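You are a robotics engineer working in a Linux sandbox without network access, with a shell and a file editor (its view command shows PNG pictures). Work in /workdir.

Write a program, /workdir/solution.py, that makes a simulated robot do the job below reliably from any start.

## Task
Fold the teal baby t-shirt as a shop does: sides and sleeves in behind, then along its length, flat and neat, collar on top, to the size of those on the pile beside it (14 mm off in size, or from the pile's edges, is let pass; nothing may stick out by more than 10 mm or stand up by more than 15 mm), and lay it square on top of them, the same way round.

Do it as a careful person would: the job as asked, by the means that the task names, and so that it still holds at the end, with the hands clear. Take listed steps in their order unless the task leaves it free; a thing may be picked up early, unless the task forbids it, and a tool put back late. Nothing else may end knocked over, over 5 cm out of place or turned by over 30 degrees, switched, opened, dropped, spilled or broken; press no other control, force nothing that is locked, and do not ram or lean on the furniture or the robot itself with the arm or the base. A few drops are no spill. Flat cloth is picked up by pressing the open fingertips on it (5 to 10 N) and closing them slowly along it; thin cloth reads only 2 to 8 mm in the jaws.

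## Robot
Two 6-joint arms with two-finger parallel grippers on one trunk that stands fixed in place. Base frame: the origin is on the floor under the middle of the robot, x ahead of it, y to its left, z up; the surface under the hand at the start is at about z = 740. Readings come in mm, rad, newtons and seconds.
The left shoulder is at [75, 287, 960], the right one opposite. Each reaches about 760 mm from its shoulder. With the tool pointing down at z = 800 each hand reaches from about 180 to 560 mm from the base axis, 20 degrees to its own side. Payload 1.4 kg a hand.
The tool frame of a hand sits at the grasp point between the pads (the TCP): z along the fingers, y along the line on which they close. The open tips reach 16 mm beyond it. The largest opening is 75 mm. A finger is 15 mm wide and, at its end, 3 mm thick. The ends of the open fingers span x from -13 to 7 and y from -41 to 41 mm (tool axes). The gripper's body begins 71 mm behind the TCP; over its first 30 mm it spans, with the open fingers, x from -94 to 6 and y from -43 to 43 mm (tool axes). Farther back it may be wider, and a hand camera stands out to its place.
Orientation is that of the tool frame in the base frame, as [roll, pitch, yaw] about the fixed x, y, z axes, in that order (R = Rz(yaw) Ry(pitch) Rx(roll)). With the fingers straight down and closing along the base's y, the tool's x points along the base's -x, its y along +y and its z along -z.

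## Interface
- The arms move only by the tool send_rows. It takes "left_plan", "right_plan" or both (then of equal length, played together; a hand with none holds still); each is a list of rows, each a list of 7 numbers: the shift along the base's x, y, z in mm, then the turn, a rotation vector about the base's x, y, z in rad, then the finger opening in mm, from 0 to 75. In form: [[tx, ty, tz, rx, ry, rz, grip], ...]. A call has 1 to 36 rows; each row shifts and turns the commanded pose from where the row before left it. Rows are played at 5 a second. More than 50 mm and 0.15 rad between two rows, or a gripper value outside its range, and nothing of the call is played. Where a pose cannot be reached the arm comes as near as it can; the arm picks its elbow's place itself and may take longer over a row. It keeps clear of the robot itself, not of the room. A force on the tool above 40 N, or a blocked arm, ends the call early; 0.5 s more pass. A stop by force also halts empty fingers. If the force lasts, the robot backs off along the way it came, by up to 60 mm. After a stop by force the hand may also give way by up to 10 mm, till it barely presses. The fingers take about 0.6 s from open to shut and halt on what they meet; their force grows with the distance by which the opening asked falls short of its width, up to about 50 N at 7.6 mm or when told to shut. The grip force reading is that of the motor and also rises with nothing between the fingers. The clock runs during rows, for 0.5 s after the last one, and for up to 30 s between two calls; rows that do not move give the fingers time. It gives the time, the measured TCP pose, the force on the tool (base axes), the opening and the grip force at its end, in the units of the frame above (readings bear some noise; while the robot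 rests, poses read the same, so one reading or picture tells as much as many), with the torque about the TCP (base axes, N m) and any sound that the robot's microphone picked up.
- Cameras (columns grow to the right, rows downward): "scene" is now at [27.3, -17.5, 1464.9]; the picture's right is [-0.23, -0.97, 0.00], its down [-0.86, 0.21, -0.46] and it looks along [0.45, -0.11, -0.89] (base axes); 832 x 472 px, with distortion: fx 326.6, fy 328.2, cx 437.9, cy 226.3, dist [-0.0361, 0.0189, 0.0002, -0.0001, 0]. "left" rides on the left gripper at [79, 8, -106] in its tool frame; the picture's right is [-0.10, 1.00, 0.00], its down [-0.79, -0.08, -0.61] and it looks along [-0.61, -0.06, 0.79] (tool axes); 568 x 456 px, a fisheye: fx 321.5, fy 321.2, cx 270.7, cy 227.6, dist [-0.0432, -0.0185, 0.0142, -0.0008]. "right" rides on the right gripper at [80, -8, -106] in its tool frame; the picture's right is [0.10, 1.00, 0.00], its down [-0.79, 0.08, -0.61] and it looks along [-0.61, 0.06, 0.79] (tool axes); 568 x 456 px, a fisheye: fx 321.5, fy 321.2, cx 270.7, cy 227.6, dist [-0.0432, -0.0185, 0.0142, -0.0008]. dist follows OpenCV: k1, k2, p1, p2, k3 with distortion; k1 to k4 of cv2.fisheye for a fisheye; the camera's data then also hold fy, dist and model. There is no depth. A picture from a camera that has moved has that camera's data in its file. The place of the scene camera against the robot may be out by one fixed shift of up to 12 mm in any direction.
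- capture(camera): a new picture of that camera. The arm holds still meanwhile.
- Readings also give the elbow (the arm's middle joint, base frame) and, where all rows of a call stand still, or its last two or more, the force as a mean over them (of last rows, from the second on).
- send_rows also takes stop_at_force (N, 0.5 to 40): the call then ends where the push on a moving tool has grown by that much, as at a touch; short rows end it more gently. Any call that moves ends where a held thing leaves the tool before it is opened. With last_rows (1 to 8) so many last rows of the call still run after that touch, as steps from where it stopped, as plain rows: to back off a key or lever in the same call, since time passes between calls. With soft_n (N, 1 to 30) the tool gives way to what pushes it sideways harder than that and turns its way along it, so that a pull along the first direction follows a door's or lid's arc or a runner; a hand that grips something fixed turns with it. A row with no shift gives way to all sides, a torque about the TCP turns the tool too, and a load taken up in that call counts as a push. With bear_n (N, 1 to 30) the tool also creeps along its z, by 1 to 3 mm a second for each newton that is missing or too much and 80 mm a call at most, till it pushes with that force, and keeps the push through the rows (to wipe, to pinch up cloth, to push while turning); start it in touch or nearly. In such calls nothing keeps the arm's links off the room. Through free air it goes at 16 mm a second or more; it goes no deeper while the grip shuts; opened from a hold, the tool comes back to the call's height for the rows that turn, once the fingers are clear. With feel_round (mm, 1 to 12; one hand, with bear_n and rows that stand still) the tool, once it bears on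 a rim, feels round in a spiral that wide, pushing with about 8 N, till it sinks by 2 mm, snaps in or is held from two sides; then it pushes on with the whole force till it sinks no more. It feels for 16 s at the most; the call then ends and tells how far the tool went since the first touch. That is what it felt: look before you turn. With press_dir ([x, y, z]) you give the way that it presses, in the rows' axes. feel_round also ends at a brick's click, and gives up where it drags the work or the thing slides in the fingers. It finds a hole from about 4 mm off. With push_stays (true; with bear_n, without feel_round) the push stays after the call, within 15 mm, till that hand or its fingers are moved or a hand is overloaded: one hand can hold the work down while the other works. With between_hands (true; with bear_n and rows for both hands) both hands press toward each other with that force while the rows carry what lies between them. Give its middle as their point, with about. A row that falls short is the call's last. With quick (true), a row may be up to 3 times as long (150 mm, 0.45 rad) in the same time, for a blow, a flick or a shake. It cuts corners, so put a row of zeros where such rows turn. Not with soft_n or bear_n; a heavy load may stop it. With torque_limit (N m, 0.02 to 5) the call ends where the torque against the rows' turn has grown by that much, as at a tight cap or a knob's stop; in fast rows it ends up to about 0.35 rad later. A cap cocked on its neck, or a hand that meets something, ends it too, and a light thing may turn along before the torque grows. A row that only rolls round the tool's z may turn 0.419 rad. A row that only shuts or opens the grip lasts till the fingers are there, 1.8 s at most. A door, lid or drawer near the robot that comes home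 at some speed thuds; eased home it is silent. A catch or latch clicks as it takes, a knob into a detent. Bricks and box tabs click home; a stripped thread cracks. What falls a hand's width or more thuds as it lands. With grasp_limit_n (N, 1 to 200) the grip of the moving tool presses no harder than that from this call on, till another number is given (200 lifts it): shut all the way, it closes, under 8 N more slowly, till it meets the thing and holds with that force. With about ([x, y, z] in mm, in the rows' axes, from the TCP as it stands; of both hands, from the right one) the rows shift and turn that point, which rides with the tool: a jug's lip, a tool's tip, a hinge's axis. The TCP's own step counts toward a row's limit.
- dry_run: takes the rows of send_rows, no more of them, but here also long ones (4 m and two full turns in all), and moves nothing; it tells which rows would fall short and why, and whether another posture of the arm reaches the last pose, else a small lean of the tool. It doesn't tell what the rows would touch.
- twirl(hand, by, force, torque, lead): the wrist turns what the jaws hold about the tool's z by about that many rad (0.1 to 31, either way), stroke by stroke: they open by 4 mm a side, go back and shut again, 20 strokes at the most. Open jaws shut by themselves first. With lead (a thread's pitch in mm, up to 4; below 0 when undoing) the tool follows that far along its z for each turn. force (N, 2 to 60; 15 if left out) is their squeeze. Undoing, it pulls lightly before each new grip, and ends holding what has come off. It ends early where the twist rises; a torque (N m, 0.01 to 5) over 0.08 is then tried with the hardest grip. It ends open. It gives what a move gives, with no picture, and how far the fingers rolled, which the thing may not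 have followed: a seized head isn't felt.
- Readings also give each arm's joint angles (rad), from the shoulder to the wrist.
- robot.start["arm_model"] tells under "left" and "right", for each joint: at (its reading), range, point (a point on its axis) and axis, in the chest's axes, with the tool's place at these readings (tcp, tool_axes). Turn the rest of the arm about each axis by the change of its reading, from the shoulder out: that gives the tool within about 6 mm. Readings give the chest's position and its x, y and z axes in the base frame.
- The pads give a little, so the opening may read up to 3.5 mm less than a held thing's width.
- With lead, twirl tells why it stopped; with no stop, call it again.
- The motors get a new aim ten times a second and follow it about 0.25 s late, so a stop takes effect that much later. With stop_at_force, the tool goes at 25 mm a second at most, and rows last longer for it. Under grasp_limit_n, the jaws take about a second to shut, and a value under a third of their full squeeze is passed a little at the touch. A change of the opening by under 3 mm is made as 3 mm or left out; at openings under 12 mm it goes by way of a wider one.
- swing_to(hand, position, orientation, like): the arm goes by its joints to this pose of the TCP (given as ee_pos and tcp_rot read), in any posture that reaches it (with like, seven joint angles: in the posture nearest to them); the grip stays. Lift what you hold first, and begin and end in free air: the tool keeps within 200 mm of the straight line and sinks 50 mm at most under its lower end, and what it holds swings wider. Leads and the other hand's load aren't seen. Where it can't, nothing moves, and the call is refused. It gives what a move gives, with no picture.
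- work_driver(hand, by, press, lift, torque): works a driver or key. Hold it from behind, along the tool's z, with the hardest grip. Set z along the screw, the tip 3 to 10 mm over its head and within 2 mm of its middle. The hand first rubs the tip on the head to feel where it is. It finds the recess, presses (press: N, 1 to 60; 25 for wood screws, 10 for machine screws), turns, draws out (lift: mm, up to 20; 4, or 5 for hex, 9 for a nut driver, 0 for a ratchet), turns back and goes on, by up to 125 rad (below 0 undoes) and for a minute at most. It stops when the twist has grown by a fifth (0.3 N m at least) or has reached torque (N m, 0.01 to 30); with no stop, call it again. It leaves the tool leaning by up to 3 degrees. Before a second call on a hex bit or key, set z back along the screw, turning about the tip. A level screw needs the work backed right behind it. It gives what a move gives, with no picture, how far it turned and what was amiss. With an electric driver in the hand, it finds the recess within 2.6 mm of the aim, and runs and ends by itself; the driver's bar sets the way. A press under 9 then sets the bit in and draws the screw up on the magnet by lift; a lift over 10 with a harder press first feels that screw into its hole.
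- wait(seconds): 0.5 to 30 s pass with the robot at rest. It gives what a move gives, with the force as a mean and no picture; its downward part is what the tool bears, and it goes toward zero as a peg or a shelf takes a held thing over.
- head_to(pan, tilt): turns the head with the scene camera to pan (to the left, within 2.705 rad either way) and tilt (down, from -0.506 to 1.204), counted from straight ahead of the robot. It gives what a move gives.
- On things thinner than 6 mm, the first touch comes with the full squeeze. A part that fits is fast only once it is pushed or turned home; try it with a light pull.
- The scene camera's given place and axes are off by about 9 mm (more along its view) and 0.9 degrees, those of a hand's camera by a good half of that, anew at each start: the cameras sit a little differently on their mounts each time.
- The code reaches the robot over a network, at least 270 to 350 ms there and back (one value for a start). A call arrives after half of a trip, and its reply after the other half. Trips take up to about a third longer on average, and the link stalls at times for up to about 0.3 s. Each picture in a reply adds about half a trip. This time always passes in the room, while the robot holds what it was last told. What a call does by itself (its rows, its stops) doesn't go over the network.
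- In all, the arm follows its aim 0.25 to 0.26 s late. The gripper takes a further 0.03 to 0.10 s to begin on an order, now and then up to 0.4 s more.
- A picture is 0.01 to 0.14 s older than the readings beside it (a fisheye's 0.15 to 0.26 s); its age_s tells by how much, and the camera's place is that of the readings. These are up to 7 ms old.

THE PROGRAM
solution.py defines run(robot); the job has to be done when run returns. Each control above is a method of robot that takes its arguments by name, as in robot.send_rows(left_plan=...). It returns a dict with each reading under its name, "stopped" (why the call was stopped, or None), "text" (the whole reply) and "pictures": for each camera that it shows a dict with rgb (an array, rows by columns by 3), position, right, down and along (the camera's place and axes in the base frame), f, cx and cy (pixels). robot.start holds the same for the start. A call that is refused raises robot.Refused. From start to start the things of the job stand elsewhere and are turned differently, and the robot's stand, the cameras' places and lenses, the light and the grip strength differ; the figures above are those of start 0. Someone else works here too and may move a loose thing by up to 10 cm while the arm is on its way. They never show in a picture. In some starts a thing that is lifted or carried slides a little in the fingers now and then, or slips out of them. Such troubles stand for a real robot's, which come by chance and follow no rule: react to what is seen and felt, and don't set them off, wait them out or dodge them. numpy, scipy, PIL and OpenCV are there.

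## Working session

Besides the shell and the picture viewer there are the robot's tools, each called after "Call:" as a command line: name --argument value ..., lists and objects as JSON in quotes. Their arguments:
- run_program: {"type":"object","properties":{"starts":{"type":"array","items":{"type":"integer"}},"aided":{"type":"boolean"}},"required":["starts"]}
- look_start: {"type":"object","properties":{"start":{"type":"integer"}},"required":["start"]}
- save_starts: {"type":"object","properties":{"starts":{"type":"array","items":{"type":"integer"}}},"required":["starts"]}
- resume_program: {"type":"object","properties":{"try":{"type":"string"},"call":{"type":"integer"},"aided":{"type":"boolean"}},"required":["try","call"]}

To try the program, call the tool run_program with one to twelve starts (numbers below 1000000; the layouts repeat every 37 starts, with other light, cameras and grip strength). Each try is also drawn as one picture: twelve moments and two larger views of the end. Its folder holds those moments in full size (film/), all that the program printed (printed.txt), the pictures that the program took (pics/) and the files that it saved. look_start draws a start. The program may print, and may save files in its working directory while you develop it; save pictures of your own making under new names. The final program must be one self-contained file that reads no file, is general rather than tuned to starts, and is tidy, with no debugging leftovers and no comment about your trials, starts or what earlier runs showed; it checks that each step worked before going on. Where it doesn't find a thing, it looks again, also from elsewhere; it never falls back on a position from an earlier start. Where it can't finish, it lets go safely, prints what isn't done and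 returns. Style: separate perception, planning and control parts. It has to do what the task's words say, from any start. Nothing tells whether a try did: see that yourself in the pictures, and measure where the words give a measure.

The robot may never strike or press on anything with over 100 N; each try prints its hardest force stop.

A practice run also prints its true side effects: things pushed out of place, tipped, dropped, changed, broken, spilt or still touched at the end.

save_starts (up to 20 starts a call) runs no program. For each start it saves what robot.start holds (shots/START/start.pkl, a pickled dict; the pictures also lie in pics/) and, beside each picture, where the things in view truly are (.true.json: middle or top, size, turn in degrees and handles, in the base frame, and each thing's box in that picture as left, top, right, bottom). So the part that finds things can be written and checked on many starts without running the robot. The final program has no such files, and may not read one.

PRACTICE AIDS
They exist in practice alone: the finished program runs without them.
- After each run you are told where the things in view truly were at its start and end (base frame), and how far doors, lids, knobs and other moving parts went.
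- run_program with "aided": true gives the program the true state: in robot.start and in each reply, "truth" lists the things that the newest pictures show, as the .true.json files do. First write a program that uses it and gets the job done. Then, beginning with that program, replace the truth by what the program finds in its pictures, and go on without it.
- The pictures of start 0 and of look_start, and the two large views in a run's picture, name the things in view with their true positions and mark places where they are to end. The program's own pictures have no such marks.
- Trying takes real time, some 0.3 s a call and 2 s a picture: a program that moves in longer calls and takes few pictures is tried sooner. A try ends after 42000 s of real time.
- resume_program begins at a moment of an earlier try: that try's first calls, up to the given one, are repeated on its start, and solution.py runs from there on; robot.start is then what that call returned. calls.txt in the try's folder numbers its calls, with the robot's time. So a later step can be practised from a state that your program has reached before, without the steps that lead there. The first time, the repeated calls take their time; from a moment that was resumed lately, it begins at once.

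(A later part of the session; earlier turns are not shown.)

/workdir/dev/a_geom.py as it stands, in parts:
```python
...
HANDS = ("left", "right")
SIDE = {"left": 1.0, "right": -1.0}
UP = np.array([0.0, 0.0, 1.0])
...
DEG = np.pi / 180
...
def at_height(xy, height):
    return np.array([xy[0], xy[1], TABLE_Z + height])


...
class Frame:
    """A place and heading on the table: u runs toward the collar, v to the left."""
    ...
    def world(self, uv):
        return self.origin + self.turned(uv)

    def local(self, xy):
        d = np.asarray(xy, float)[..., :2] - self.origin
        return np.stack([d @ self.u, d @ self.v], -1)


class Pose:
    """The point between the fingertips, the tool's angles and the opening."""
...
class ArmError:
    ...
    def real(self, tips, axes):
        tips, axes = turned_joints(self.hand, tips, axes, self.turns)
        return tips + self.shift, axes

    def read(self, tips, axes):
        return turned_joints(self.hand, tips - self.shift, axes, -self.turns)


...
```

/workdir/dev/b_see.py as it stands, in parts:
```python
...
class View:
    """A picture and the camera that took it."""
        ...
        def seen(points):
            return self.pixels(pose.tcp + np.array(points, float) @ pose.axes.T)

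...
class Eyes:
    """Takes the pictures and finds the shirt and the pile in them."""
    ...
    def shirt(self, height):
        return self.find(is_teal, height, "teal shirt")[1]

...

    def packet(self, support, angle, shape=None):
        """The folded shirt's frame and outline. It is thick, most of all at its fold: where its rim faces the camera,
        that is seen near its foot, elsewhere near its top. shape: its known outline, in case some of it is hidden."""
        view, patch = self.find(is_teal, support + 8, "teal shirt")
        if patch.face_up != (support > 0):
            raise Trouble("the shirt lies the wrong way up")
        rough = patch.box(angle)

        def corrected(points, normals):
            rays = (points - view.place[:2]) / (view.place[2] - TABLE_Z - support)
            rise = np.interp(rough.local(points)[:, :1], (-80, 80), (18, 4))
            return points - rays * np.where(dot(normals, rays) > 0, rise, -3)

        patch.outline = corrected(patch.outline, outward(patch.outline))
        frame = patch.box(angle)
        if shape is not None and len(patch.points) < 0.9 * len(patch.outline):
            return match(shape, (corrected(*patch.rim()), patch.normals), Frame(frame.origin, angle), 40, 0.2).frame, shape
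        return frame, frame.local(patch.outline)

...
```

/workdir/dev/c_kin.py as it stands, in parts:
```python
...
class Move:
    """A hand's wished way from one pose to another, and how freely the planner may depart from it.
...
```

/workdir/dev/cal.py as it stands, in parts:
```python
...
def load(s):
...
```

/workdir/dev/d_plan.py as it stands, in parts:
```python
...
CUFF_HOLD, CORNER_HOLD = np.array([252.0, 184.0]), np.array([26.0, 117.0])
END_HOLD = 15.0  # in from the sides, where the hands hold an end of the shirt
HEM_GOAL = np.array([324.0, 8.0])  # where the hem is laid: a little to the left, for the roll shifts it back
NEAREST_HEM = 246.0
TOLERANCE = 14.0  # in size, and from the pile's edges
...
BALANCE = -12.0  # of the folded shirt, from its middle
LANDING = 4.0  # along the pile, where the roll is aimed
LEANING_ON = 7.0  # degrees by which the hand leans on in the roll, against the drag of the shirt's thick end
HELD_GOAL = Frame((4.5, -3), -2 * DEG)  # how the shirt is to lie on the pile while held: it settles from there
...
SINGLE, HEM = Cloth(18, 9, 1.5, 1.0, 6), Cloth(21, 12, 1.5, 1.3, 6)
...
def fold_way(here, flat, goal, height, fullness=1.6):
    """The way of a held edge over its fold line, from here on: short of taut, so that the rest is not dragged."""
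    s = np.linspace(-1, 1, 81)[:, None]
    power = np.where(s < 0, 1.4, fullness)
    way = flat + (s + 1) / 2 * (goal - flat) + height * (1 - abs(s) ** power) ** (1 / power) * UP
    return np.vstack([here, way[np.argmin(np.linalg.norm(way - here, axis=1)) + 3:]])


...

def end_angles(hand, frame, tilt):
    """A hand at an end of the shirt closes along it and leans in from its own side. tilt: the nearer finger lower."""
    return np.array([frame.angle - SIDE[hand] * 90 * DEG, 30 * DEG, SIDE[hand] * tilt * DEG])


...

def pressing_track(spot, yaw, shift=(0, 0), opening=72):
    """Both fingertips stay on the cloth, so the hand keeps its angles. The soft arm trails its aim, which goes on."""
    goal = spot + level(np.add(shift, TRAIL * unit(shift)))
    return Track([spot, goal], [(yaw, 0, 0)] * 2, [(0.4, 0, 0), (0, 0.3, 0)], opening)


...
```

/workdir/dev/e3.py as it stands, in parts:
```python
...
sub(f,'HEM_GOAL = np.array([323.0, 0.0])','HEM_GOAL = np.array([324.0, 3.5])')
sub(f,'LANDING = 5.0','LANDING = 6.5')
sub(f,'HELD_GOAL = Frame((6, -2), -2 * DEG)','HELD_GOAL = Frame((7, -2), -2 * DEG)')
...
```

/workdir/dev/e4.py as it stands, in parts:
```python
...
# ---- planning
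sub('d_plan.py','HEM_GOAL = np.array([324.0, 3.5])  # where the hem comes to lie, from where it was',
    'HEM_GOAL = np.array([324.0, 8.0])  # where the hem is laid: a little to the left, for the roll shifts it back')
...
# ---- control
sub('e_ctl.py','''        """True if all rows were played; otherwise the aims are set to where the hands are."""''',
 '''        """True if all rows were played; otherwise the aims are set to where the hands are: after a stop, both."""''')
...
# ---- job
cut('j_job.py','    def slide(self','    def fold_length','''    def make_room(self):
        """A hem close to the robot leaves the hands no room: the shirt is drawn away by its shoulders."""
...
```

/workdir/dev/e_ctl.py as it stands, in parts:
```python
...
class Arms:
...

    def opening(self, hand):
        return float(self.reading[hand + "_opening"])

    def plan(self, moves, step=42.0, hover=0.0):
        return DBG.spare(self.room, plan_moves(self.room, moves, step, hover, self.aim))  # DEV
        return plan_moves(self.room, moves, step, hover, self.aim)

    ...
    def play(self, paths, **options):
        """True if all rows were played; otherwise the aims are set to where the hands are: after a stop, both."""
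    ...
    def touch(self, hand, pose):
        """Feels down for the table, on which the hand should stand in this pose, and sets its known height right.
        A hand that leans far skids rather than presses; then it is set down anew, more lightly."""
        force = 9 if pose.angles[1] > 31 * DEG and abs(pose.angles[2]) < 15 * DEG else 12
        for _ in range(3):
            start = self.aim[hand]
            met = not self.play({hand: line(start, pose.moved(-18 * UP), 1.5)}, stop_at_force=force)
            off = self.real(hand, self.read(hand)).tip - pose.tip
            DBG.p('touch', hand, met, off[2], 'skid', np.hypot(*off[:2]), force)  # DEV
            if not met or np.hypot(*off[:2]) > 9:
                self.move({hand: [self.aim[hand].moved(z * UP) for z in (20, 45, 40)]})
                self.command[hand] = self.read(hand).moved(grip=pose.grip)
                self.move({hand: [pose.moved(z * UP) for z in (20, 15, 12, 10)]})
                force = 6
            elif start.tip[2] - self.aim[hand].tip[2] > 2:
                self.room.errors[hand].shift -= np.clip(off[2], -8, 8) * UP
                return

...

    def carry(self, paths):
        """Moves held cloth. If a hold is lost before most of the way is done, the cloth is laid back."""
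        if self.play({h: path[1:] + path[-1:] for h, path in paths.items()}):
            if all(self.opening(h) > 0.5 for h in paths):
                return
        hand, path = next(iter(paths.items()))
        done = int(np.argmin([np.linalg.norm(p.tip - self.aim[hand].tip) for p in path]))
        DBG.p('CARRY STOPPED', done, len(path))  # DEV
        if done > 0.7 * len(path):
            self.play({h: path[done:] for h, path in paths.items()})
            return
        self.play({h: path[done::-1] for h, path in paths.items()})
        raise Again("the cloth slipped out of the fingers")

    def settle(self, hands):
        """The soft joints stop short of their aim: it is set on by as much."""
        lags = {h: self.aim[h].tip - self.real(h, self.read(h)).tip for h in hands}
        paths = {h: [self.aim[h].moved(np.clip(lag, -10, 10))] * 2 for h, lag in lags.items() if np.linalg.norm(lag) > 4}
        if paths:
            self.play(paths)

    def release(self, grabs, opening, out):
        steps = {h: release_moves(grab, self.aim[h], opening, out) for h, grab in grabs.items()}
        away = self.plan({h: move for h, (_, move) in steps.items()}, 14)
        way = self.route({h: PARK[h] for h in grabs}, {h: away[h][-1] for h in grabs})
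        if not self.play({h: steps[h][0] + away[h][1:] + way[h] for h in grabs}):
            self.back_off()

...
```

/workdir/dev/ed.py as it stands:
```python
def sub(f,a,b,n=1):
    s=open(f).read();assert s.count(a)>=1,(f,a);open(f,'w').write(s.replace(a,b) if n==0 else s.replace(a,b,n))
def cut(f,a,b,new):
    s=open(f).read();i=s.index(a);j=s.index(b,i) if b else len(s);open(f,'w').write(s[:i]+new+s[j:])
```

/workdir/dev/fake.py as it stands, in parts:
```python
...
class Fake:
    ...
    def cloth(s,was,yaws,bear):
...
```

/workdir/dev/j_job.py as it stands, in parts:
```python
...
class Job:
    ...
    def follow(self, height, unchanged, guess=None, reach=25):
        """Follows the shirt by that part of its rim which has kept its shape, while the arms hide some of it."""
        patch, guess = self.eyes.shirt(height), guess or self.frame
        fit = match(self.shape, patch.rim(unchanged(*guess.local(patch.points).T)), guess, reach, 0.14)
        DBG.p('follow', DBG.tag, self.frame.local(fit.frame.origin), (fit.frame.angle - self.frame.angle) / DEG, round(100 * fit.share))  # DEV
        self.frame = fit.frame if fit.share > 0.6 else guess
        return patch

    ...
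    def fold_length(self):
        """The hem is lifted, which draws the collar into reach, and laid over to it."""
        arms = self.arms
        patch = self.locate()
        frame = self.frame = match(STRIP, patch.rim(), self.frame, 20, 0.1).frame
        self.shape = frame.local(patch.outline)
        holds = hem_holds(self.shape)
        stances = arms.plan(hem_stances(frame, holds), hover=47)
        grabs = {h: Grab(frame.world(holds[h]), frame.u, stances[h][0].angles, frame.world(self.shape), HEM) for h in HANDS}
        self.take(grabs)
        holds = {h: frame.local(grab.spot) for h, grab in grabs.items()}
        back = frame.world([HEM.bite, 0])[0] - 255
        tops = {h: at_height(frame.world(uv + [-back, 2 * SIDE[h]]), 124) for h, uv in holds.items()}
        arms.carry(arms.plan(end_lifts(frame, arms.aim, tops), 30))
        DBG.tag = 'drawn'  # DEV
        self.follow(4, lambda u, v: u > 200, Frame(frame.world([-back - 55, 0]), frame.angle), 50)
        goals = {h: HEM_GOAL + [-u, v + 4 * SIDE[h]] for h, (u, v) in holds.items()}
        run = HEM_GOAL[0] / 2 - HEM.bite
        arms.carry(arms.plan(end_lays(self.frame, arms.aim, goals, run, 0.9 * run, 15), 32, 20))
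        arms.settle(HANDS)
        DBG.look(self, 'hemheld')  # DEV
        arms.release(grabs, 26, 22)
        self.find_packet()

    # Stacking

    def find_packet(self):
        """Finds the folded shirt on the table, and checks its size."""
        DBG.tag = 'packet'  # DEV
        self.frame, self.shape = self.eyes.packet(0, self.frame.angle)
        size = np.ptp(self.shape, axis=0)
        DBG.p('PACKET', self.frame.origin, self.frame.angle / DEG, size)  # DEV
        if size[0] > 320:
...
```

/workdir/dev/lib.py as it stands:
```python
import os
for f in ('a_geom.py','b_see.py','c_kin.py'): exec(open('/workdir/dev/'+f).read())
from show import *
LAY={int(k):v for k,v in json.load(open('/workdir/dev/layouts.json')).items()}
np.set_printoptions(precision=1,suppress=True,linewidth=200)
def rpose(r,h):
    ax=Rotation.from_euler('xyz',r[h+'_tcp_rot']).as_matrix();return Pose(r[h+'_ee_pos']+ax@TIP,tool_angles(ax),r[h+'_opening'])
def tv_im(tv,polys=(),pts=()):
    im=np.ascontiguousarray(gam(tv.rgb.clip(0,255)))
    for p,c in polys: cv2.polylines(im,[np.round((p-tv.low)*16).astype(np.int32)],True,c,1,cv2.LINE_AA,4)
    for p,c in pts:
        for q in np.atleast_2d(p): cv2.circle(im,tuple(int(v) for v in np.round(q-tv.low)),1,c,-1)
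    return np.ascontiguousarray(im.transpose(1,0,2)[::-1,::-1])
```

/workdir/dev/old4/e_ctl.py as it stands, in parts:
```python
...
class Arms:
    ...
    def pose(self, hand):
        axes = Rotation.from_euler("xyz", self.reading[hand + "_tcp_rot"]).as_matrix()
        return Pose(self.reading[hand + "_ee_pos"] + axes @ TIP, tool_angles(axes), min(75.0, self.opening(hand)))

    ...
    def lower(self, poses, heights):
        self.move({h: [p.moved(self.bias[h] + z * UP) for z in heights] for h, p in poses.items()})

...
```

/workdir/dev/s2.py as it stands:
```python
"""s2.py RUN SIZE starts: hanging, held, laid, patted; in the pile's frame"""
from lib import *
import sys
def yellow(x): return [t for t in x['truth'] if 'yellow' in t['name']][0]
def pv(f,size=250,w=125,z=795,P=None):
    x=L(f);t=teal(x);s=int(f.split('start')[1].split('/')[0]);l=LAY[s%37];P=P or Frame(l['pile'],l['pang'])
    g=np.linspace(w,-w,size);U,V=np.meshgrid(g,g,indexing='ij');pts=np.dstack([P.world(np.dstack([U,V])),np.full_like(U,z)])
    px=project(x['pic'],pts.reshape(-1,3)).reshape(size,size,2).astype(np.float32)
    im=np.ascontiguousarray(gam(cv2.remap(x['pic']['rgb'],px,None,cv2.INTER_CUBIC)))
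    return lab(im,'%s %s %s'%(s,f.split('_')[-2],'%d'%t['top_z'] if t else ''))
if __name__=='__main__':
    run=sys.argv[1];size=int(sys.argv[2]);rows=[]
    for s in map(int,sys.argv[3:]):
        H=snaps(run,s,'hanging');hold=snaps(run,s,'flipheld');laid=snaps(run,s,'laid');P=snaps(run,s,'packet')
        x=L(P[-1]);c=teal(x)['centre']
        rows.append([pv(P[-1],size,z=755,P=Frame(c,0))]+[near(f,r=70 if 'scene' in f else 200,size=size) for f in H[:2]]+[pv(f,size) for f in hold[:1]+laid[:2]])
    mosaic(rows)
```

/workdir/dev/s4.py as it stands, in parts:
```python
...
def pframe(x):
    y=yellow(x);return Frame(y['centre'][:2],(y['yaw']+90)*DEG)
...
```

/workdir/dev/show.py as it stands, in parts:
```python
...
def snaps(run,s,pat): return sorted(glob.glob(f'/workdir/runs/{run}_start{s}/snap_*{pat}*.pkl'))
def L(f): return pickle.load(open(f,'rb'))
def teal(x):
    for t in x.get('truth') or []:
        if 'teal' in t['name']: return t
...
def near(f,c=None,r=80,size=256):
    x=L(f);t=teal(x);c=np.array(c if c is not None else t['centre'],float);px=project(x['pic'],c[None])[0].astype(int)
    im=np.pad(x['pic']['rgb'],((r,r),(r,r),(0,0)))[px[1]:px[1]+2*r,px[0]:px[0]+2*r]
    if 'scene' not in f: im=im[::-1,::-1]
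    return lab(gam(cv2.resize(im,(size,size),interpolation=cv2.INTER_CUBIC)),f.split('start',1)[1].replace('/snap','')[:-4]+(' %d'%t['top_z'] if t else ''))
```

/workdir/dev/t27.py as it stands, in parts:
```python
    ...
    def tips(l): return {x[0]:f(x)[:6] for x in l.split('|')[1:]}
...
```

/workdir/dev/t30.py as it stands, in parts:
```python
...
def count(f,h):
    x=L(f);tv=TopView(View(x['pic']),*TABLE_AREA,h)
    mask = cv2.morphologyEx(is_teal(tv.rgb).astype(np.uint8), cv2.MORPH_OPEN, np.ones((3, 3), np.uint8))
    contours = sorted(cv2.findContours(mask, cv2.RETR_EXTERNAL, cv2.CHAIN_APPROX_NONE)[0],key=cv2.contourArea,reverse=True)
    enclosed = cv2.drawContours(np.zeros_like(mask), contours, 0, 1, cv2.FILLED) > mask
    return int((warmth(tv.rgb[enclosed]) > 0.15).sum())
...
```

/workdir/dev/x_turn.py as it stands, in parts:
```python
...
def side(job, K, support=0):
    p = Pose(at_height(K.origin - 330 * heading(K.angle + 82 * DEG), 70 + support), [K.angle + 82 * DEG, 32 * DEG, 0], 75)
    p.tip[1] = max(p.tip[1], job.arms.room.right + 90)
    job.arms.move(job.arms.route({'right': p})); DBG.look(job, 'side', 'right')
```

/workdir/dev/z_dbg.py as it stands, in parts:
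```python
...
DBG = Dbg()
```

```bash
cd /workdir/dev; export OMP_NUM_THREADS=1; cat > t33.py <<'E'
"""what squaring does: true centre and heading at each look"""
from s4 import *
import re
f=lambda s:np.array([float(x) for x in re.findall(r'-?\d+\.?\d*',s)])
def st(fn):
    x=L(fn);P=pframe(x);t=teal(x);c=P.local(np.array(t['corners'])[:,:2]);n=P.local(t['neck'][:2]);m=P.local(t['centre'][:2])
    o=np.argsort(c[:,0]);near=c[o[:2]];near=near[np.argsort(near[:,1])]
    return np.array([*m,np.arctan2(*(n-near.mean(0))[::-1])/DEG,np.arctan2(*(n-m)[::-1])/DEG,-np.arctan2(*(near[1]-near[0]))/DEG,t['top_z']])
R=[]
for run in sys.argv[1:]:
  for d in sorted(glob.glob(f'/workdir/runs/{run}_start*')):
    if not os.path.isdir(d): continue
    s=int(d.split('start')[1]);log=open(d+'/log.txt').read()
    H=[f(l)[:3] for l in log.split('\n') if l.startswith('HOLDING')]
    fl=[x for x in snaps(run,s,'flipheld') if 'scene' in x];la=[x for x in snaps(run,s,'laid') if 'scene' in x]
    try: a,b,c=st(fl[0]),st(fl[-1]),st(la[-1])
    except Exception: continue
    R.append([int(run),s,len(H),*H[0],*a[:5],*b[:5],*c])
    print('%d %3d n%d seen %4.0f %4.0f %4.0f | first %4.0f %3.0f a %3.0f %3.0f %3.0f | last %4.0f %3.0f a %3.0f %3.0f %3.0f | end %4.0f %3.0f a %3.0f %3.0f %3.0f top %d'%tuple(R[-1]))
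R=np.array(R)
for n in (1,2,3): print(n,(R[:,2]==n).sum(),R[R[:,2]==n,3:].mean(0).round(1))
E
python3 t33.py 036 037
```

```text
36 111 n2 seen    6   -5   -8 | first   -1   1 a  -9 -10 -13 | last   -8   3 a  -1  -2  -4 | end   -9   5 a  -2  -3  -1 top 810
36 117 n1 seen    1    9   -1 | first   -2  10 a  -1  -2  -5 | last   -2  10 a  -1  -2  -5 | end   -4  11 a  -3  -5  -1 top 812
36 118 n1 seen    4    3   -2 | first   -2   1 a  -6 -10  -5 | last   -2   1 a  -6 -10  -5 | end   -2   4 a  -8 -12  -1 top 811
36 124 n1 seen   -2    1   -4 | first   -6  -1 a  -4  -3  -9 | last   -6  -1 a  -4  -3  -9 | end   -7   1 a  -4  -4  -5 top 810
36 125 n3 seen   -3    0   -9 | first   -8  -3 a  -6  -4 -15 | last  -10  -2 a  -2  -1 -12 | end  -10  -0 a  -4  -4  -5 top 808
36 127 n2 seen   -1   -5   -7 | first   -6  -4 a  -6  -6 -10 | last   -8  -2 a  -1  -1  -5 | end   -8  -2 a  -4  -4  -2 top 810
36 128 n3 seen   -3    8   -8 | first   -9  14 a  -7  -9 -15 | last  -10  12 a  -5  -6 -16 | end  -11  16 a  -7 -10  -4 top 812
36 133 n2 seen    4   -5   -8 | first    2   2 a  -7 -11 -10 | last   -4   5 a  -1  -3  -2 | end   -5   8 a  -2  -4   1 top 812
36 134 n1 seen    1    0   -4 | first   -3   1 a  -3  -2  -5 | last   -3   1 a  -3  -2  -5 | end   -5   3 a  -3  -4   1 top 810
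36 135 n1 seen   -2   -0   -4 | first   -8   2 a  -3  -2 -10 | last   -8   2 a  -3  -2 -10 | end   -8   3 a  -2  -3  -4 top 812
36 140 n3 seen    0   -8   -8 | first   -2   1 a  -9 -10  -5 | last   -7   7 a  -3  -4   2 | end   -8   9 a  -4  -6   3 top 809
36 146 n2 seen    8    6   -1 | first    2   5 a  -1  -0 -13 | last   -2   4 a   2   4  -9 | end   -3   9 a   2   1   1 top 815
37 151 n3 seen   -2    5   -6 | first   -9   3 a  -6  -9 -13 | last  -10   2 a  -4  -5 -13 | end  -11   6 a  -6  -8  -5 top 810
37 165 n3 seen    2    3   -7 | first   -6   7 a  -6  -6 -12 | last  -11   6 a  -1  -1  -5 | end  -12   9 a  -2  -3  -0 top 810
37 167 n3 seen   -5   -5  -10 | first   -9  -0 a  -5  -1 -12 | last  -11   3 a  -0   6  -9 | end  -12   5 a  -3   2  -4 top 813
37 168 n1 seen   -4    1   -2 | first   -8  -1 a  -1  -1  -6 | last   -8  -1 a  -1  -1  -6 | end   -9  -0 a  -3  -3  -2 top 809
37 169 n2 seen    2    1   -6 | first   -6  -0 a  -5  -4 -14 | last   -8  -0 a  -3  -2 -10 | end   -8   2 a  -4  -5  -6 top 809
37 173 n3 seen   -2    1   -8 | first  -11  -1 a  -5  -6 -13 | last  -12  -1 a  -2  -1 -10 | end  -14   1 a  -4  -3  -6 top 810
37 176 n1 seen    1    1   -2 | first   -7  -3 a  -3  -2  -8 | last   -7  -3 a  -3  -2  -8 | end   -7  -0 a  -3  -3  -2 top 808
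37 179 n2 seen    4   -4   -9 | first   -4  -3 a  -5  -5 -11 | last   -9  -2 a   2   3  -3 | end  -10  -1 a  -0   0   1 top 811
37 180 n2 seen    0   -1   -6 | first   -7  -1 a  -5  -2 -12 | last   -9  -1 a  -2   1  -9 | end  -10   2 a  -3  -1  -2 top 810
37 182 n3 seen   -4   -1   -7 | first   -9  -4 a  -3  -2 -15 | last  -10  -3 a   1   2 -14 | end  -12  -2 a  -3  -2  -8 top 813
37 183 n1 seen    2   -3   -3 | first   -4  -8 a  -6 -11 -10 | last   -4  -8 a  -6 -11 -10 | end   -5  -6 a  -8 -11  -5 top 811
37 184 n3 seen   -3   -3  -12 | first  -12  -5 a  -8  -5 -15 | last  -14  -4 a  -1   4  -9 | end  -16  -2 a  -3   1  -3 top 812
1 8 [  0.3   1.5  -2.6  -5.    0.1  -3.3  -4.   -7.4  -5.    0.1  -3.3  -4.   -7.4  -5.8   2.   -4.1  -5.5  -2.4 810.4]
2 7 [  3.3  -1.9  -6.5  -2.8  -0.2  -5.3  -5.3 -11.8  -6.8   1.1  -0.5  -0.2  -6.1  -7.4   3.2  -2.   -2.2  -1.1 811. ]
3 9 [ -2.    0.   -8.2  -8.4   1.4  -6.2  -5.8 -12.7 -10.6   2.3  -1.9  -0.7  -9.5 -11.9   4.7  -4.   -3.6  -3.5 810.8]
```

```bash
cd /workdir/dev; export OMP_NUM_THREADS=1; cat > e5.py <<'E'
from ed import sub
sub('b_see.py','''    def packet(self, support''','''    def held_hem(self, angle, tips):
        """How far to the left of the other half the hem lies while the hands hold it, or None if that isn't seen.
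        The side edges tell: by how far they run outside the hands, and by how they spread toward them."""
        patch, outside, spread = self.shirt(12), {}, 0.0
        frame = Frame(patch.centre, angle)
        u, v = (frame.local(patch.points) - [frame.local(patch.outline)[:, 0].min() + 130, 0]).T
        for hand, k in SIDE.items():
            edge = (k * patch.normals @ frame.v > 0.85) & (k * v > 45) & (-100 < u) & (u < 0)
            if edge.sum() < 40:
                return None
            slant, end = theilslopes(k * v[edge], u[edge])[:2]
            outside[hand], spread = end - k * frame.local(tips[hand])[1], spread + slant
        DBG.p('hem edges', outside["left"], outside["right"], 150 * spread)  # DEV
        return 3 + 0.55 * (outside["right"] - outside["left"]) + 55 * spread

    def packet(self, support''')
E
python3 e5.py; cat > t34.py <<'E'
from s4 import *
import re
f=lambda s:np.array([float(x) for x in re.findall(r'-?\d+\.?\d*',s)])
class D:
    def p(s,*a): s.a=a[1:]
import lib;lib.DBG=D()
R=[];B={(int(r[0]),int(r[1])):r for r in np.load('/tmp/t31.npy')}
for (run,s),b in B.items():
    run='%03d'%run;d=f'/workdir/runs/{run}_start{s}';log=open(d+'/log.txt').read()
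    pk=f(re.findall(r'^PACKET.*',log,re.M)[0]);a=pk[2]*DEG
    e=Eyes.__new__(Eyes);e.last_seen={};e.scene=lambda:View(L(snaps(run,s,'_packet')[0])['pic'])
    shift=pk[:2]-e.packet(0,a)[0].origin;end={}
    for l in log.split('TRUE hemheld')[-2].split('\n'):
        if l.startswith(' t'): end.update({x[0]:f(x)[:6] for x in l.split('|')[1:]})
    e.scene=lambda:View(L(snaps(run,s,'_hemheld')[-1])['pic']);tips={h:end[h[0]][:2]-shift for h in HANDS}
    o=[e.held_hem(a+k*DEG,tips) for k in (-4,4,0)]
    R.append((int(run),s,b[2],o[2],max(o)-min(o),*lib.DBG.a,b[8],b[9],log.split('FOLDED right')[-1].split('PACKET')[0].count('PINCH')))
R=np.array(R)
for r in R[np.argsort(R[:,3])]: print('%d %3d hem %5.1f est %5.1f (+-%.0f) dL %3.0f dR %3.0f flare %3.0f | end %3.0f finalW %3.0f pinches %d'%tuple(r))
for col in (2,8):
  for X in ({'est':R[:,3]},{'d':R[:,6]-R[:,5],'flare':R[:,7]}):
    X={'1':1+0*R[:,0],**X};y=R[:,col]
    A=np.stack(list(X.values()),1);c=np.linalg.lstsq(A,y,rcond=None)[0];r=y-A@c;se=np.sqrt(np.diag(np.linalg.inv(A.T@A))*(r@r)/(len(y)-len(c)))
    print(col,' '.join('%s %.2f(%.2f)'%z for z in zip(X,c,se)),'rms %.1f of %.1f'%(r.std(),y.std()))
E
python3 t34.py
```

```text
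35  43 hem -19.4 est  -5.1 (+-2) dL  26 dR  12 flare  -0 | end  42 finalW 187 pinches 6
34  48 hem   4.1 est  -1.1 (+-2) dL  13 dR  10 flare  -6 | end  -0 finalW nan pinches 2
34  42 hem  -4.6 est  -1.0 (+-1) dL  15 dR  10 flare  -3 | end   9 finalW nan pinches 2
34  46 hem  -0.6 est   0.3 (+-1) dL  12 dR   9 flare  -2 | end   6 finalW nan pinches 2
36 133 hem  -3.6 est   0.5 (+-4) dL  20 dR  13 flare   4 | end  17 finalW 176 pinches 2
36 140 hem -13.7 est   1.2 (+-0) dL  23 dR  17 flare   3 | end  26 finalW 181 pinches 8
35  59 hem  -9.9 est   1.4 (+-0) dL  18 dR  17 flare  -3 | end  20 finalW 182 pinches 2
37 183 hem   1.0 est   1.4 (+-0) dL   8 dR  12 flare -11 | end  16 finalW 162 pinches 2
35  54 hem   8.7 est   1.7 (+-0) dL  19 dR  15 flare   3 | end  -1 finalW 145 pinches 2
35  85 hem  -6.1 est   2.1 (+-0) dL  11 dR  13 flare  -5 | end  12 finalW 164 pinches 3
35  52 hem   0.6 est   2.2 (+-1) dL  20 dR  13 flare   9 | end   2 finalW 170 pinches 2
35  75 hem   5.7 est   2.4 (+-1) dL  14 dR  10 flare   5 | end   8 finalW 168 pinches 2
34  38 hem   4.7 est   2.4 (+-0) dL  10 dR  10 flare  -1 | end   6 finalW nan pinches 2
34   2 hem  -1.2 est   3.0 (+-0) dL   8 dR   9 flare  -1 | end   6 finalW nan pinches 2
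37 180 hem  10.0 est   3.0 (+-0) dL  11 dR  10 flare   1 | end   3 finalW 167 pinches 2
35  55 hem   6.0 est   3.6 (+-0) dL  19 dR  15 flare   8 | end   7 finalW 175 pinches 2
34  53 hem   7.7 est   4.2 (+-2) dL   9 dR  13 flare  -3 | end   4 finalW nan pinches 2
34  27 hem   4.2 est   5.1 (+-1) dL  12 dR  14 flare   3 | end   4 finalW nan pinches 2
35 109 hem  -1.4 est   5.2 (+-1) dL  13 dR  17 flare  -0 | end  11 finalW 177 pinches 2
37 182 hem   2.4 est   5.2 (+-1) dL  14 dR  13 flare   8 | end   9 finalW 161 pinches 2
36 128 hem   4.5 est   5.3 (+-1) dL   6 dR  14 flare  -5 | end  15 finalW 164 pinches 2
34  72 hem   5.3 est   5.5 (+-1) dL  14 dR  17 flare   2 | end  -1 finalW nan pinches 2
36 117 hem  12.7 est   5.9 (+-0) dL   8 dR  12 flare   2 | end   5 finalW 156 pinches 4
34  47 hem   9.6 est   6.0 (+-0) dL  11 dR  10 flare  10 | end   2 finalW nan pinches 2
35  49 hem   8.2 est   6.4 (+-1) dL  14 dR  15 flare   8 | end   4 finalW 172 pinches 2
37 168 hem  18.6 est   6.8 (+-0) dL  12 dR  17 flare   3 | end -10 finalW 165 pinches 2
34  41 hem  10.7 est   7.0 (+-0) dL  11 dR  13 flare   7 | end  -4 finalW nan pinches 2
36 127 hem   5.5 est   7.5 (+-0) dL  15 dR  18 flare   7 | end   9 finalW 169 pinches 2
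37 179 hem   7.7 est   7.5 (+-0) dL  13 dR  20 flare   1 | end   0 finalW 164 pinches 2
36 125 hem  13.8 est   7.9 (+-1) dL  13 dR  20 flare   3 | end   4 finalW 161 pinches 2
37 169 hem  12.7 est   8.5 (+-1) dL   8 dR  15 flare   5 | end   5 finalW 158 pinches 2
35  83 hem   7.7 est   9.0 (+-0) dL  12 dR  17 flare   8 | end  -3 finalW 166 pinches 2
34  63 hem  -6.7 est   9.4 (+-1) dL  14 dR  23 flare   3 | end  16 finalW nan pinches 2
36 134 hem  11.3 est  10.4 (+-0) dL  10 dR  19 flare   7 | end   6 finalW 172 pinches 2
35  90 hem  14.6 est  10.4 (+-1) dL  18 dR  20 flare  18 | end -11 finalW 174 pinches 4
37 176 hem  14.0 est  10.9 (+-1) dL  11 dR  24 flare   2 | end  -5 finalW 152 pinches 2
34  30 hem  10.5 est  12.1 (+-1) dL  12 dR  21 flare  11 | end  -8 finalW nan pinches 2
36 118 hem   8.1 est  12.7 (+-0) dL  16 dR  21 flare  18 | end   7 finalW 167 pinches 2
36 146 hem  10.1 est  13.1 (+-1) dL  11 dR  24 flare   8 | end  -4 finalW 159 pinches 2
35  60 hem   1.9 est  13.1 (+-1) dL  14 dR  21 flare  18 | end   2 finalW 176 pinches 2
36 111 hem  11.3 est  14.2 (+-2) dL  10 dR  22 flare  11 | end   4 finalW 170 pinches 2
37 165 hem  14.1 est  15.5 (+-0) dL  11 dR  24 flare  14 | end  -2 finalW 165 pinches 2
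37 184 hem  29.4 est  15.5 (+-0) dL  10 dR  27 flare   9 | end -18 finalW 164 pinches 2
36 124 hem  24.3 est  15.8 (+-1) dL  11 dR  26 flare  12 | end -14 finalW 163 pinches 2
36 135 hem  15.1 est  17.7 (+-1) dL  11 dR  26 flare  18 | end  -7 finalW 172 pinches 2
37 173 hem  13.0 est  21.6 (+-0) dL   8 dR  30 flare  18 | end  -4 finalW 159 pinches 2
37 151 hem  21.1 est  22.0 (+-1) dL   9 dR  30 flare  20 | end  -8 finalW 158 pinches 2
37 167 hem  32.2 est  24.5 (+-1) dL  12 dR  29 flare  32 | end -37 finalW 180 pinches 2
2 1 -1.75(1.45) est 1.17(0.15) rms 6.4 of 9.8
2 1 1.88(1.18) d 0.71(0.14) flare 0.35(0.14) rms 6.4 of 9.8
8 1 13.08(1.88) est -1.33(0.19) rms 8.2 of 11.8
8 1 9.25(1.53) d -0.65(0.19) flare -0.57(0.18) rms 8.2 of 11.8
```

```bash
cd /workdir/dev; export OMP_NUM_THREADS=1; cat > t35.py <<'E'
"""first-look heading against the planned lean and yaw"""
from s4 import *
import re
f=lambda s:np.array([float(x) for x in re.findall(r'-?\d+\.?\d*',s)])
def st(fn):
    x=L(fn);P=pframe(x);t=teal(x);c=P.local(np.array(t['corners'])[:,:2]);n=P.local(t['neck'][:2]);m=P.local(t['centre'][:2])
    o=np.argsort(c[:,0]);near=c[o[:2]]
    return np.array([*m,np.arctan2(*(n-near.mean(0))[::-1])/DEG])
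R=[]
for run in sys.argv[1:]:
  for d in sorted(glob.glob(f'/workdir/runs/{run}_start*')):
    if not os.path.isdir(d): continue
    s=int(d.split('start')[1]);log=open(d+'/log.txt').read()
    try:
        ang=[np.array(x.split(),float) for x in re.findall(r'\[([^\]]*)\]',re.findall(r'^ROLL.*',log,re.M)[-1])]
        a=st([x for x in snaps(run,s,'flipheld') if 'scene' in x][0]);A=f(re.findall(r'^ASTRAY.*',log,re.M)[-1])
    except Exception: continue
    R.append([int(run),s,ang[-1][1]-ang[0][1],ang[-1][1],ang[-1][0],ang[-1][2],A[0],A[2],*a])
R=np.array(R)
for run in np.unique(R[:,0]): print(run,R[R[:,0]==run,2:].mean(0).round(1),R[R[:,0]==run,2:].std(0).round(1))
for col,name in ((10,'angle'),(8,'u'),(9,'v')):
    X={'1':1+0*R[:,0],'leanon':R[:,2]-7,'lean':R[:,3]-21,'yaw':R[:,4],'tilt':R[:,5]+58,'Au':R[:,6],'Aang':R[:,7]};y=R[:,col]
    A=np.stack(list(X.values()),1);c=np.linalg.lstsq(A,y,rcond=None)[0];r=y-A@c;se=np.sqrt(np.diag(np.linalg.inv(A.T@A))*(r@r)/(len(y)-len(c)))
    print(name,' '.join('%s %.2f(%.2f)'%z for z in zip(X,c,se)),'rms %.1f of %.1f'%(r.std(),y.std()))
E
python3 t35.py 032 033 034 035 036 037; python3 t35.py 036 037 | tail -3
```

```text
32.0 [  4.   22.1   0.2 -51.3   0.2   0.5 -10.5  -1.   -6.5] [ 7.7 13.   4.8  6.4  3.4  1.1  5.7  5.7  6.9]
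33.0 [  5.   29.1   0.9 -51.7   0.    0.4  -2.6 -10.3  -5.9] [10.  11.3  6.6  9.4  4.4  1.  10.4 20.5 15. ]
34.0 [ 10.8  24.4   1.  -53.9  -0.3   1.   -0.6 -12.   -1.1] [10.4 16.   3.2  5.9  3.7  0.7  5.8  8.   6. ]
35.0 [  7.2  18.5  -0.2 -42.7   0.4   0.6  -3.9  -7.3  -5.1] [ 3.5 20.6  2.6 12.8  2.5  0.8  3.3 10.2  2.6]
36.0 [  7.6  24.8   0.9 -52.    0.6   1.3  -3.5   2.5  -5. ] [ 2.8 15.6  2.6  7.1  2.5  1.3  3.6  4.9  2.7]
37.0 [  7.6  22.   -0.7 -55.9  -0.5   0.6  -7.7  -1.5  -4.8] [ 1.2 10.9  1.8  5.2  3.2  1.   2.5  3.8  1.8]
angle 1 -3.95(1.12) leanon 0.89(0.13) lean -0.19(0.06) yaw 0.69(0.25) tilt -0.02(0.09) Au -0.05(0.20) Aang -0.68(0.64) rms 5.2 of 7.4
u 1 -5.73(1.18) leanon 0.35(0.14) lean -0.08(0.06) yaw -0.05(0.26) tilt 0.09(0.10) Au 0.29(0.21) Aang 0.93(0.68) rms 5.5 of 6.6
v 1 -3.30(2.41) leanon 0.27(0.29) lean -0.28(0.12) yaw 0.36(0.53) tilt -0.25(0.20) Au 0.28(0.43) Aang 0.63(1.39) rms 11.2 of 11.7
angle 1 -5.79(0.66) leanon 1.47(0.50) lean -0.23(0.12) yaw 0.69(0.40) tilt -0.09(0.12) Au 0.03(0.14) Aang 0.88(0.38) rms 1.7 of 2.3
u 1 -7.12(1.21) leanon -0.05(0.91) lean 0.04(0.21) yaw -0.42(0.73) tilt 0.35(0.21) Au 0.19(0.26) Aang 0.03(0.70) rms 3.0 of 3.8
v 1 -1.73(1.34) leanon -1.45(1.01) lean 0.19(0.24) yaw -0.34(0.81) tilt 0.18(0.23) Au 0.58(0.29) Aang 2.05(0.78) rms 3.4 of 4.8
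```

```bash
cd /workdir/dev; export OMP_NUM_THREADS=1; cat ed.py; cat > e6.py <<'E'
from ed import sub,cut
sub('d_plan.py','''HEM_GOAL = np.array([324.0, 8.0])  # where the hem is laid: a little to the left, for the roll shifts it back
''','''HEM_GOAL = 324.0  # along the shirt, where the hem is laid
HEM_LEFT = 11.0  # how far to the left of the other half the hem is to lie, for the roll shifts it back
''')
sub('d_plan.py','LANDING = 4.0','LANDING = 5.0')
sub('d_plan.py','LEANING_ON = 7.0','LEANING_ON = 10.0')
sub('d_plan.py',"END_HOLD = 15.0  # in from the sides, where the hands hold an end of the shirt","HEM_HOLD = 15.0  # in from the sides, where the hands hold the hem")
s=open('d_plan.py').read()
a=s.index('def end_angles');b=s.index('def pressing_track')
s=s[:a]+'''def hem_angles(hand, frame, tilt):
    """A hand at the hem closes along the shirt and leans in from its own side. tilt: the nearer finger lower."""
    return np.array([frame.angle - SIDE[hand] * 90 * DEG, 30 * DEG, SIDE[hand] * tilt * DEG])


def hem_holds(shape):
    """Where the hands hold the corners of the hem."""
    holds, (u, v) = {}, shape.T
    for hand, k in SIDE.items():
        across = np.median(k * v[(abs(u.min() + 45 - u) < 15) & (k * v > 30)]) - HEM_HOLD
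        holds[hand] = np.array([u[abs(k * v - across) < 5].min() + HEM.bite, k * across])
    return holds


def hem_stances(frame, holds):
    poses = {h: Pose(at_height(frame.world(uv), 0), hem_angles(h, frame, 4), 0) for h, uv in holds.items()}
    return {h: Move(p, p, (0.12, 0.12, 0), (0.12, 0.12, 0), sweep=-18 * SIDE[h]) for h, p in poses.items()}


def hem_lifts(frame, held, holds, back):
    """The held hem goes up, and so far back toward the robot."""
    moves = {}
    for hand, uv in holds.items():
        start, top = held[hand], at_height(frame.world(uv + [-back, 2 * SIDE[hand]]), 124)
        moves[hand] = Move(start, Pose(top, hem_angles(hand, frame, 0), 0), free_goal=(0.15, 0.2, 0.3),
                           way=[start.tip, start.tip + 25 * UP, top])
    return moves


def hem_lays(frame, held, holds, leftward):
    """The held hem goes over on an arch and comes down below the collar, so far to the left."""
    moves, radius = {}, HEM_GOAL / 2 - HEM.bite
    for hand, (u, v) in holds.items():
        spot = np.array([HEM_GOAL - u, v + 4 * SIDE[hand] + leftward])
        goal = Pose(at_height(frame.world(spot), 29), hem_angles(hand, frame, -15), 0)
        way = fold_way(held[hand].tip, at_height(frame.world(spot - [2 * radius, 0]), 0), goal.tip, 0.9 * radius)
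        moves[hand] = Move(held[hand], goal, free_goal=(0.15, 0.2, 0.4), way=way)
    return moves


'''+s[b:]
open('d_plan.py','w').write(s)

s=open('j_job.py').read()
a=s.index('        tops = {h: at_height');b=s.index('    # Stacking')
s=s[:a]+'''        arms.carry(arms.plan(hem_lifts(frame, arms.aim, holds, back), 30))
        DBG.tag = 'drawn'  # DEV
        self.follow(4, lambda u, v: u > 200, Frame(frame.world([-back - 55, 0]), frame.angle), 50)
        self.lay_hem(holds)
        arms.release(grabs, 26, 22)
        self.find_packet()

    def lay_hem(self, holds):
        """Lays the held hem down. If it comes to lie too far to one side, it is lifted and laid once more."""
        arms, leftward = self.arms, 0.7 * HEM_LEFT
        paths = arms.plan(hem_lays(self.frame, arms.aim, holds, leftward), 32, 20)
        arms.carry(paths)
        arms.settle(HANDS)
        DBG.tag = 'hemheld'  # DEV
        lies = self.eyes.held_hem(self.frame.angle, {h: arms.reached(h).tip for h in HANDS})
        DBG.p('HEM', lies)  # DEV
        if lies is None or abs(lies - HEM_LEFT) < 5 or min(map(arms.opening, HANDS)) < 0.5:
            return
        arms.play({h: path[-2:int(0.55 * len(path)):-1] for h, path in paths.items()})
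        leftward += np.clip(HEM_LEFT - lies, -13, 13)
        arms.carry(arms.plan(hem_lays(self.frame, arms.aim, holds, leftward), 32, 20), no_return=0)
        arms.settle(HANDS)
        DBG.tag = 'hemagain'; DBG.p('HEM2', self.eyes.held_hem(self.frame.angle, {h: arms.reached(h).tip for h in HANDS}))  # DEV

'''+s[b:]
open('j_job.py','w').write(s)
sub('e_ctl.py','''    def opening(self, hand):''','''    def reached(self, hand):
        return self.real(hand, self.read(hand))

    def opening(self, hand):''')
sub('e_ctl.py','off = self.real(hand, self.read(hand)).tip - pose.tip','off = self.reached(hand).tip - pose.tip')
sub('e_ctl.py','self.real(h, self.read(h)).tip for h in hands','self.reached(h).tip for h in hands')
sub('e_ctl.py','''    def carry(self, paths):
        """Moves held cloth. If a hold is lost before most of the way is done, the cloth is laid back."""''','''    def carry(self, paths, no_return=0.7):
        """Moves held cloth. If a hold is lost before that share of the way is done, the cloth is laid back."""''')
sub('e_ctl.py','if done > 0.7 * len(path):','if done >= no_return * len(path):')
E
python3 e6.py; ./mk.sh a_geom.py b_see.py c_kin.py d_plan.py e_ctl.py z_dbg.py j_job.py; (python3 fake.py 35 > /tmp/fa.txt & python3 fake.py 5 > /tmp/fb.txt; wait); cat /tmp/fa.txt /tmp/fb.txt; for i in 35 5; do sed -n '/follow drawn/,/^PACKET/p' /tmp/fk/$i/log.txt | cut -c1-170; done
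```

```text
def sub(f,a,b,n=1):
    s=open(f).read();assert s.count(a)>=1,(f,a);open(f,'w').write(s.replace(a,b) if n==0 else s.replace(a,b,n))
def cut(f,a,b,new):
    s=open(f).read();i=s.index(a);j=s.index(b,i) if b else len(s);open(f,'w').write(s[:i]+new+s[j:])
built
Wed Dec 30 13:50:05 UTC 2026
The shirt is folded and lies on the pile.
35 t 252 cpu 41 worst (-4, 'lReach', 26, 8) box [-84. -80.] [90. 82.]
The shirt is folded and lies on the pile.
5 t 223 cpu 41 worst (1, 'rReach', 106, 3) box [-84. -80.] [90. 82.]
follow drawn [-49.4  -0.4] -0.1 100
 t148.1 w38 n13 |l tip [492 15 769] err [ 0 -0 -0] r[0 0 0] F [0 0 0] op 6.5 |r tip [ 486 -101 769] err [0 0 0.2] r[-0 -0 -0] F [0 0 0] op 6.5 
   TRUE hemheld [[361, -45, 742], 749, [521, -50, 742]] pile [311, 286, -24]
hem edges 23.3 22.8 0.1
HEM 2.8
 t150.2 w39 n5 |l tip [434 18 852] err [ 0 -0 -0] r[0 0 0] F [0 0 0] op 6.5 |r tip [429 -98 852] err [0 0 0.2] r[-0 0 -0] F [0 0 0] op 6.5 
 t152.2 w39 n7 |l tip [492 23 769] err [ 0 -0 -0] r[0 0 0] F [0 0 0] op 6.5 |r tip [486 -92 769] err [0 0 0.2] r[-0 0 -0] F [0 0 0] op 6.5 
   TRUE hemagain [[361, -45, 742], 749, [521, -50, 742]] pile [311, 286, -24]
hem edges 23.5 22.7 0.4
HEM2 2.7
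 t159.1 w40 n29 |l tip [265 420 965] err [ 0 0 -0] r[-0 0 -0] F [0 0 0] op 40.0 |r tip [ 198 -220 985] err [0 0 0.2] r[ 0 0 -0] F [0 0 0] op 40.0 
   TRUE packet [[361, -45, 742], 749, [521, -50, 742]] pile [311, 286, -24]
PACKET [428.8 -31.3] -3.1 [179.4 162.5]
follow drawn [-161.8    0.7] -0.4 100
 t133.9 w41 n13 |l tip [493 167 769] err [ 0 -0 -0] r[-0 -0 0] F [0 0 0] op 6.5 |r tip [485 50 769] err [ 0 0 -0] r[ 0 -0 0] F [0 0 0] op 6.5 
   TRUE hemheld [[533, 102, 742], 749, [693, 92, 742]] pile [511, 472, 12]
hem edges 22.7 23.3 -0.0
HEM 3.3
 t136.0 w41 n5 |l tip [435 170 852] err [ 0 -0 -0] r[0 0 0] F [0 0 0] op 6.5 |r tip [428 54 852] err [ 0 0 -0] r[0 0 0] F [0 0 0] op 6.5 
 t137.8 w42 n6 |l tip [494 174 769] err [ 0 -0 -0] r[0 0 0] F [0 0 0] op 6.5 |r tip [485 58 769] err [ 0 0 -0] r[ 0 -0 0] F [0 0 0] op 6.5 
   TRUE hemagain [[533, 102, 742], 749, [693, 92, 742]] pile [511, 472, 12]
hem edges 22.9 23.1 0.4
HEM2 3.3
 t144.7 w43 n29 |l tip [265 420 965] err [ 0 0 -0] r[0 0 0] F [0 0 0] op 40.0 |r tip [ 198 -220 985] err [ 0 0 -0] r[-0 -0 0] F [0 0 0] op 40.0 
   TRUE packet [[533, 102, 742], 749, [693, 92, 742]] pile [511, 472, 12]
PACKET [427.8 120.4] -4.3 [181.5 163.6]
```

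```bash
cd /workdir/dev; export OMP_NUM_THREADS=1; cat > clean.py <<'E'
"""Builds the clean solution.py and lints it."""
import ast,re,collections
text=''.join(open(f).read() for f in ('a_geom.py','b_see.py','c_kin.py','d_plan.py','e_ctl.py','j_job.py'))
text=''.join(l for l in text.splitlines(True) if not l.rstrip().endswith('# DEV'))
open('/workdir/solution.py','w').write(text);tree=ast.parse(text)
for n,l in enumerate(text.split('\n'),1):
    if len(l)>120 or 'DBG' in l or l!=l.rstrip(): print(n,len(l),l)
words=collections.Counter(re.findall(r'[A-Za-z_]\w*',text));defined=set()
for x in ast.walk(tree):
    if isinstance(x,(ast.FunctionDef,ast.ClassDef)): defined.add(x.name)
    if isinstance(x,ast.Name) and isinstance(x.ctx,ast.Store): defined.add(x.id)
    if isinstance(x,ast.Attribute) and isinstance(x.ctx,ast.Store): defined.add(x.attr)
    if isinstance(x,ast.alias): defined.add(x.asname or x.name)
print('once only:',[w for w in defined if words[w]<2])
for fn in ast.walk(tree):
    if isinstance(fn,ast.FunctionDef):
        st={x.id for x in ast.walk(fn) if isinstance(x,ast.Name) and isinstance(x.ctx,ast.Store)}|{a.arg for a in fn.args.args}
        ld={x.id for x in ast.walk(fn) if isinstance(x,ast.Name) and isinstance(x.ctx,ast.Load)}
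        if st-ld-{'_','self'}: print('unused in',fn.name,st-ld-{'_','self'})
print(len(text.split('\n')),'lines')
E
python3 clean.py; for d in ../runs/03[4-7]_start*/; do grep -A3 "^SLID" $d/log.txt | grep -E "^SLID|^locate" | tr '\n' ' '; grep -q SLID $d/log.txt && echo; done | awk '{gsub(/[\[\]]/," "); printf "%.0f>%.0f ",$2,$2-$4}'
```

```text
338 124     return lambda uv, order=1: map_coordinates(depth, np.moveaxis(2 * (uv - low), -1, 0)[::-1], order=order, mode="nearest")
546 123             return match(shape, (corrected(*patch.rim()), patch.normals), Frame(frame.origin, angle), 40, 0.2).frame, shape
820 124                     self.opening + 1.5) * np.cos(self.tilt) * self.inward[:2], True) > -cloth.gap for beside in (-6, 0, 6)):
1115 122             self.bear({h: [p for p in path if p.grip <= self.opening(h)] + path[-1:] for h, path in paths.items()}, force)
1133 121         paths = {h: [self.aim[h].moved(np.clip(lag, -10, 10))] * 2 for h, lag in lags.items() if np.linalg.norm(lag) > 4}
1254 123         grabs = {h: Grab(self.frame.world(uv), -k * self.frame.v, paths[h][0].angles, self.frame.world(self.shape), SINGLE)
1287 124         grabs = {h: Grab(frame.world(holds[h]), frame.u, stances[h][0].angles, frame.world(self.shape), HEM) for h in HANDS}
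1342 128         grab = Grab(packet.world(side_hold(self.shape, scoop)), packet.v, path[0].angles, packet.world(self.shape), scoop.cloth)
once only: []
unused in other_side {'u'}
1403 lines
59>59 65>65 56>56 41>41 65>65 14>14 56>56 61>61 63>63 15>15 13>13 40>40 54>54 64>64 60>60 17>17 44>44 14>14 61>61 14>-2 16>-2 18>-7 42>-4 44>-1 61>-5 
```

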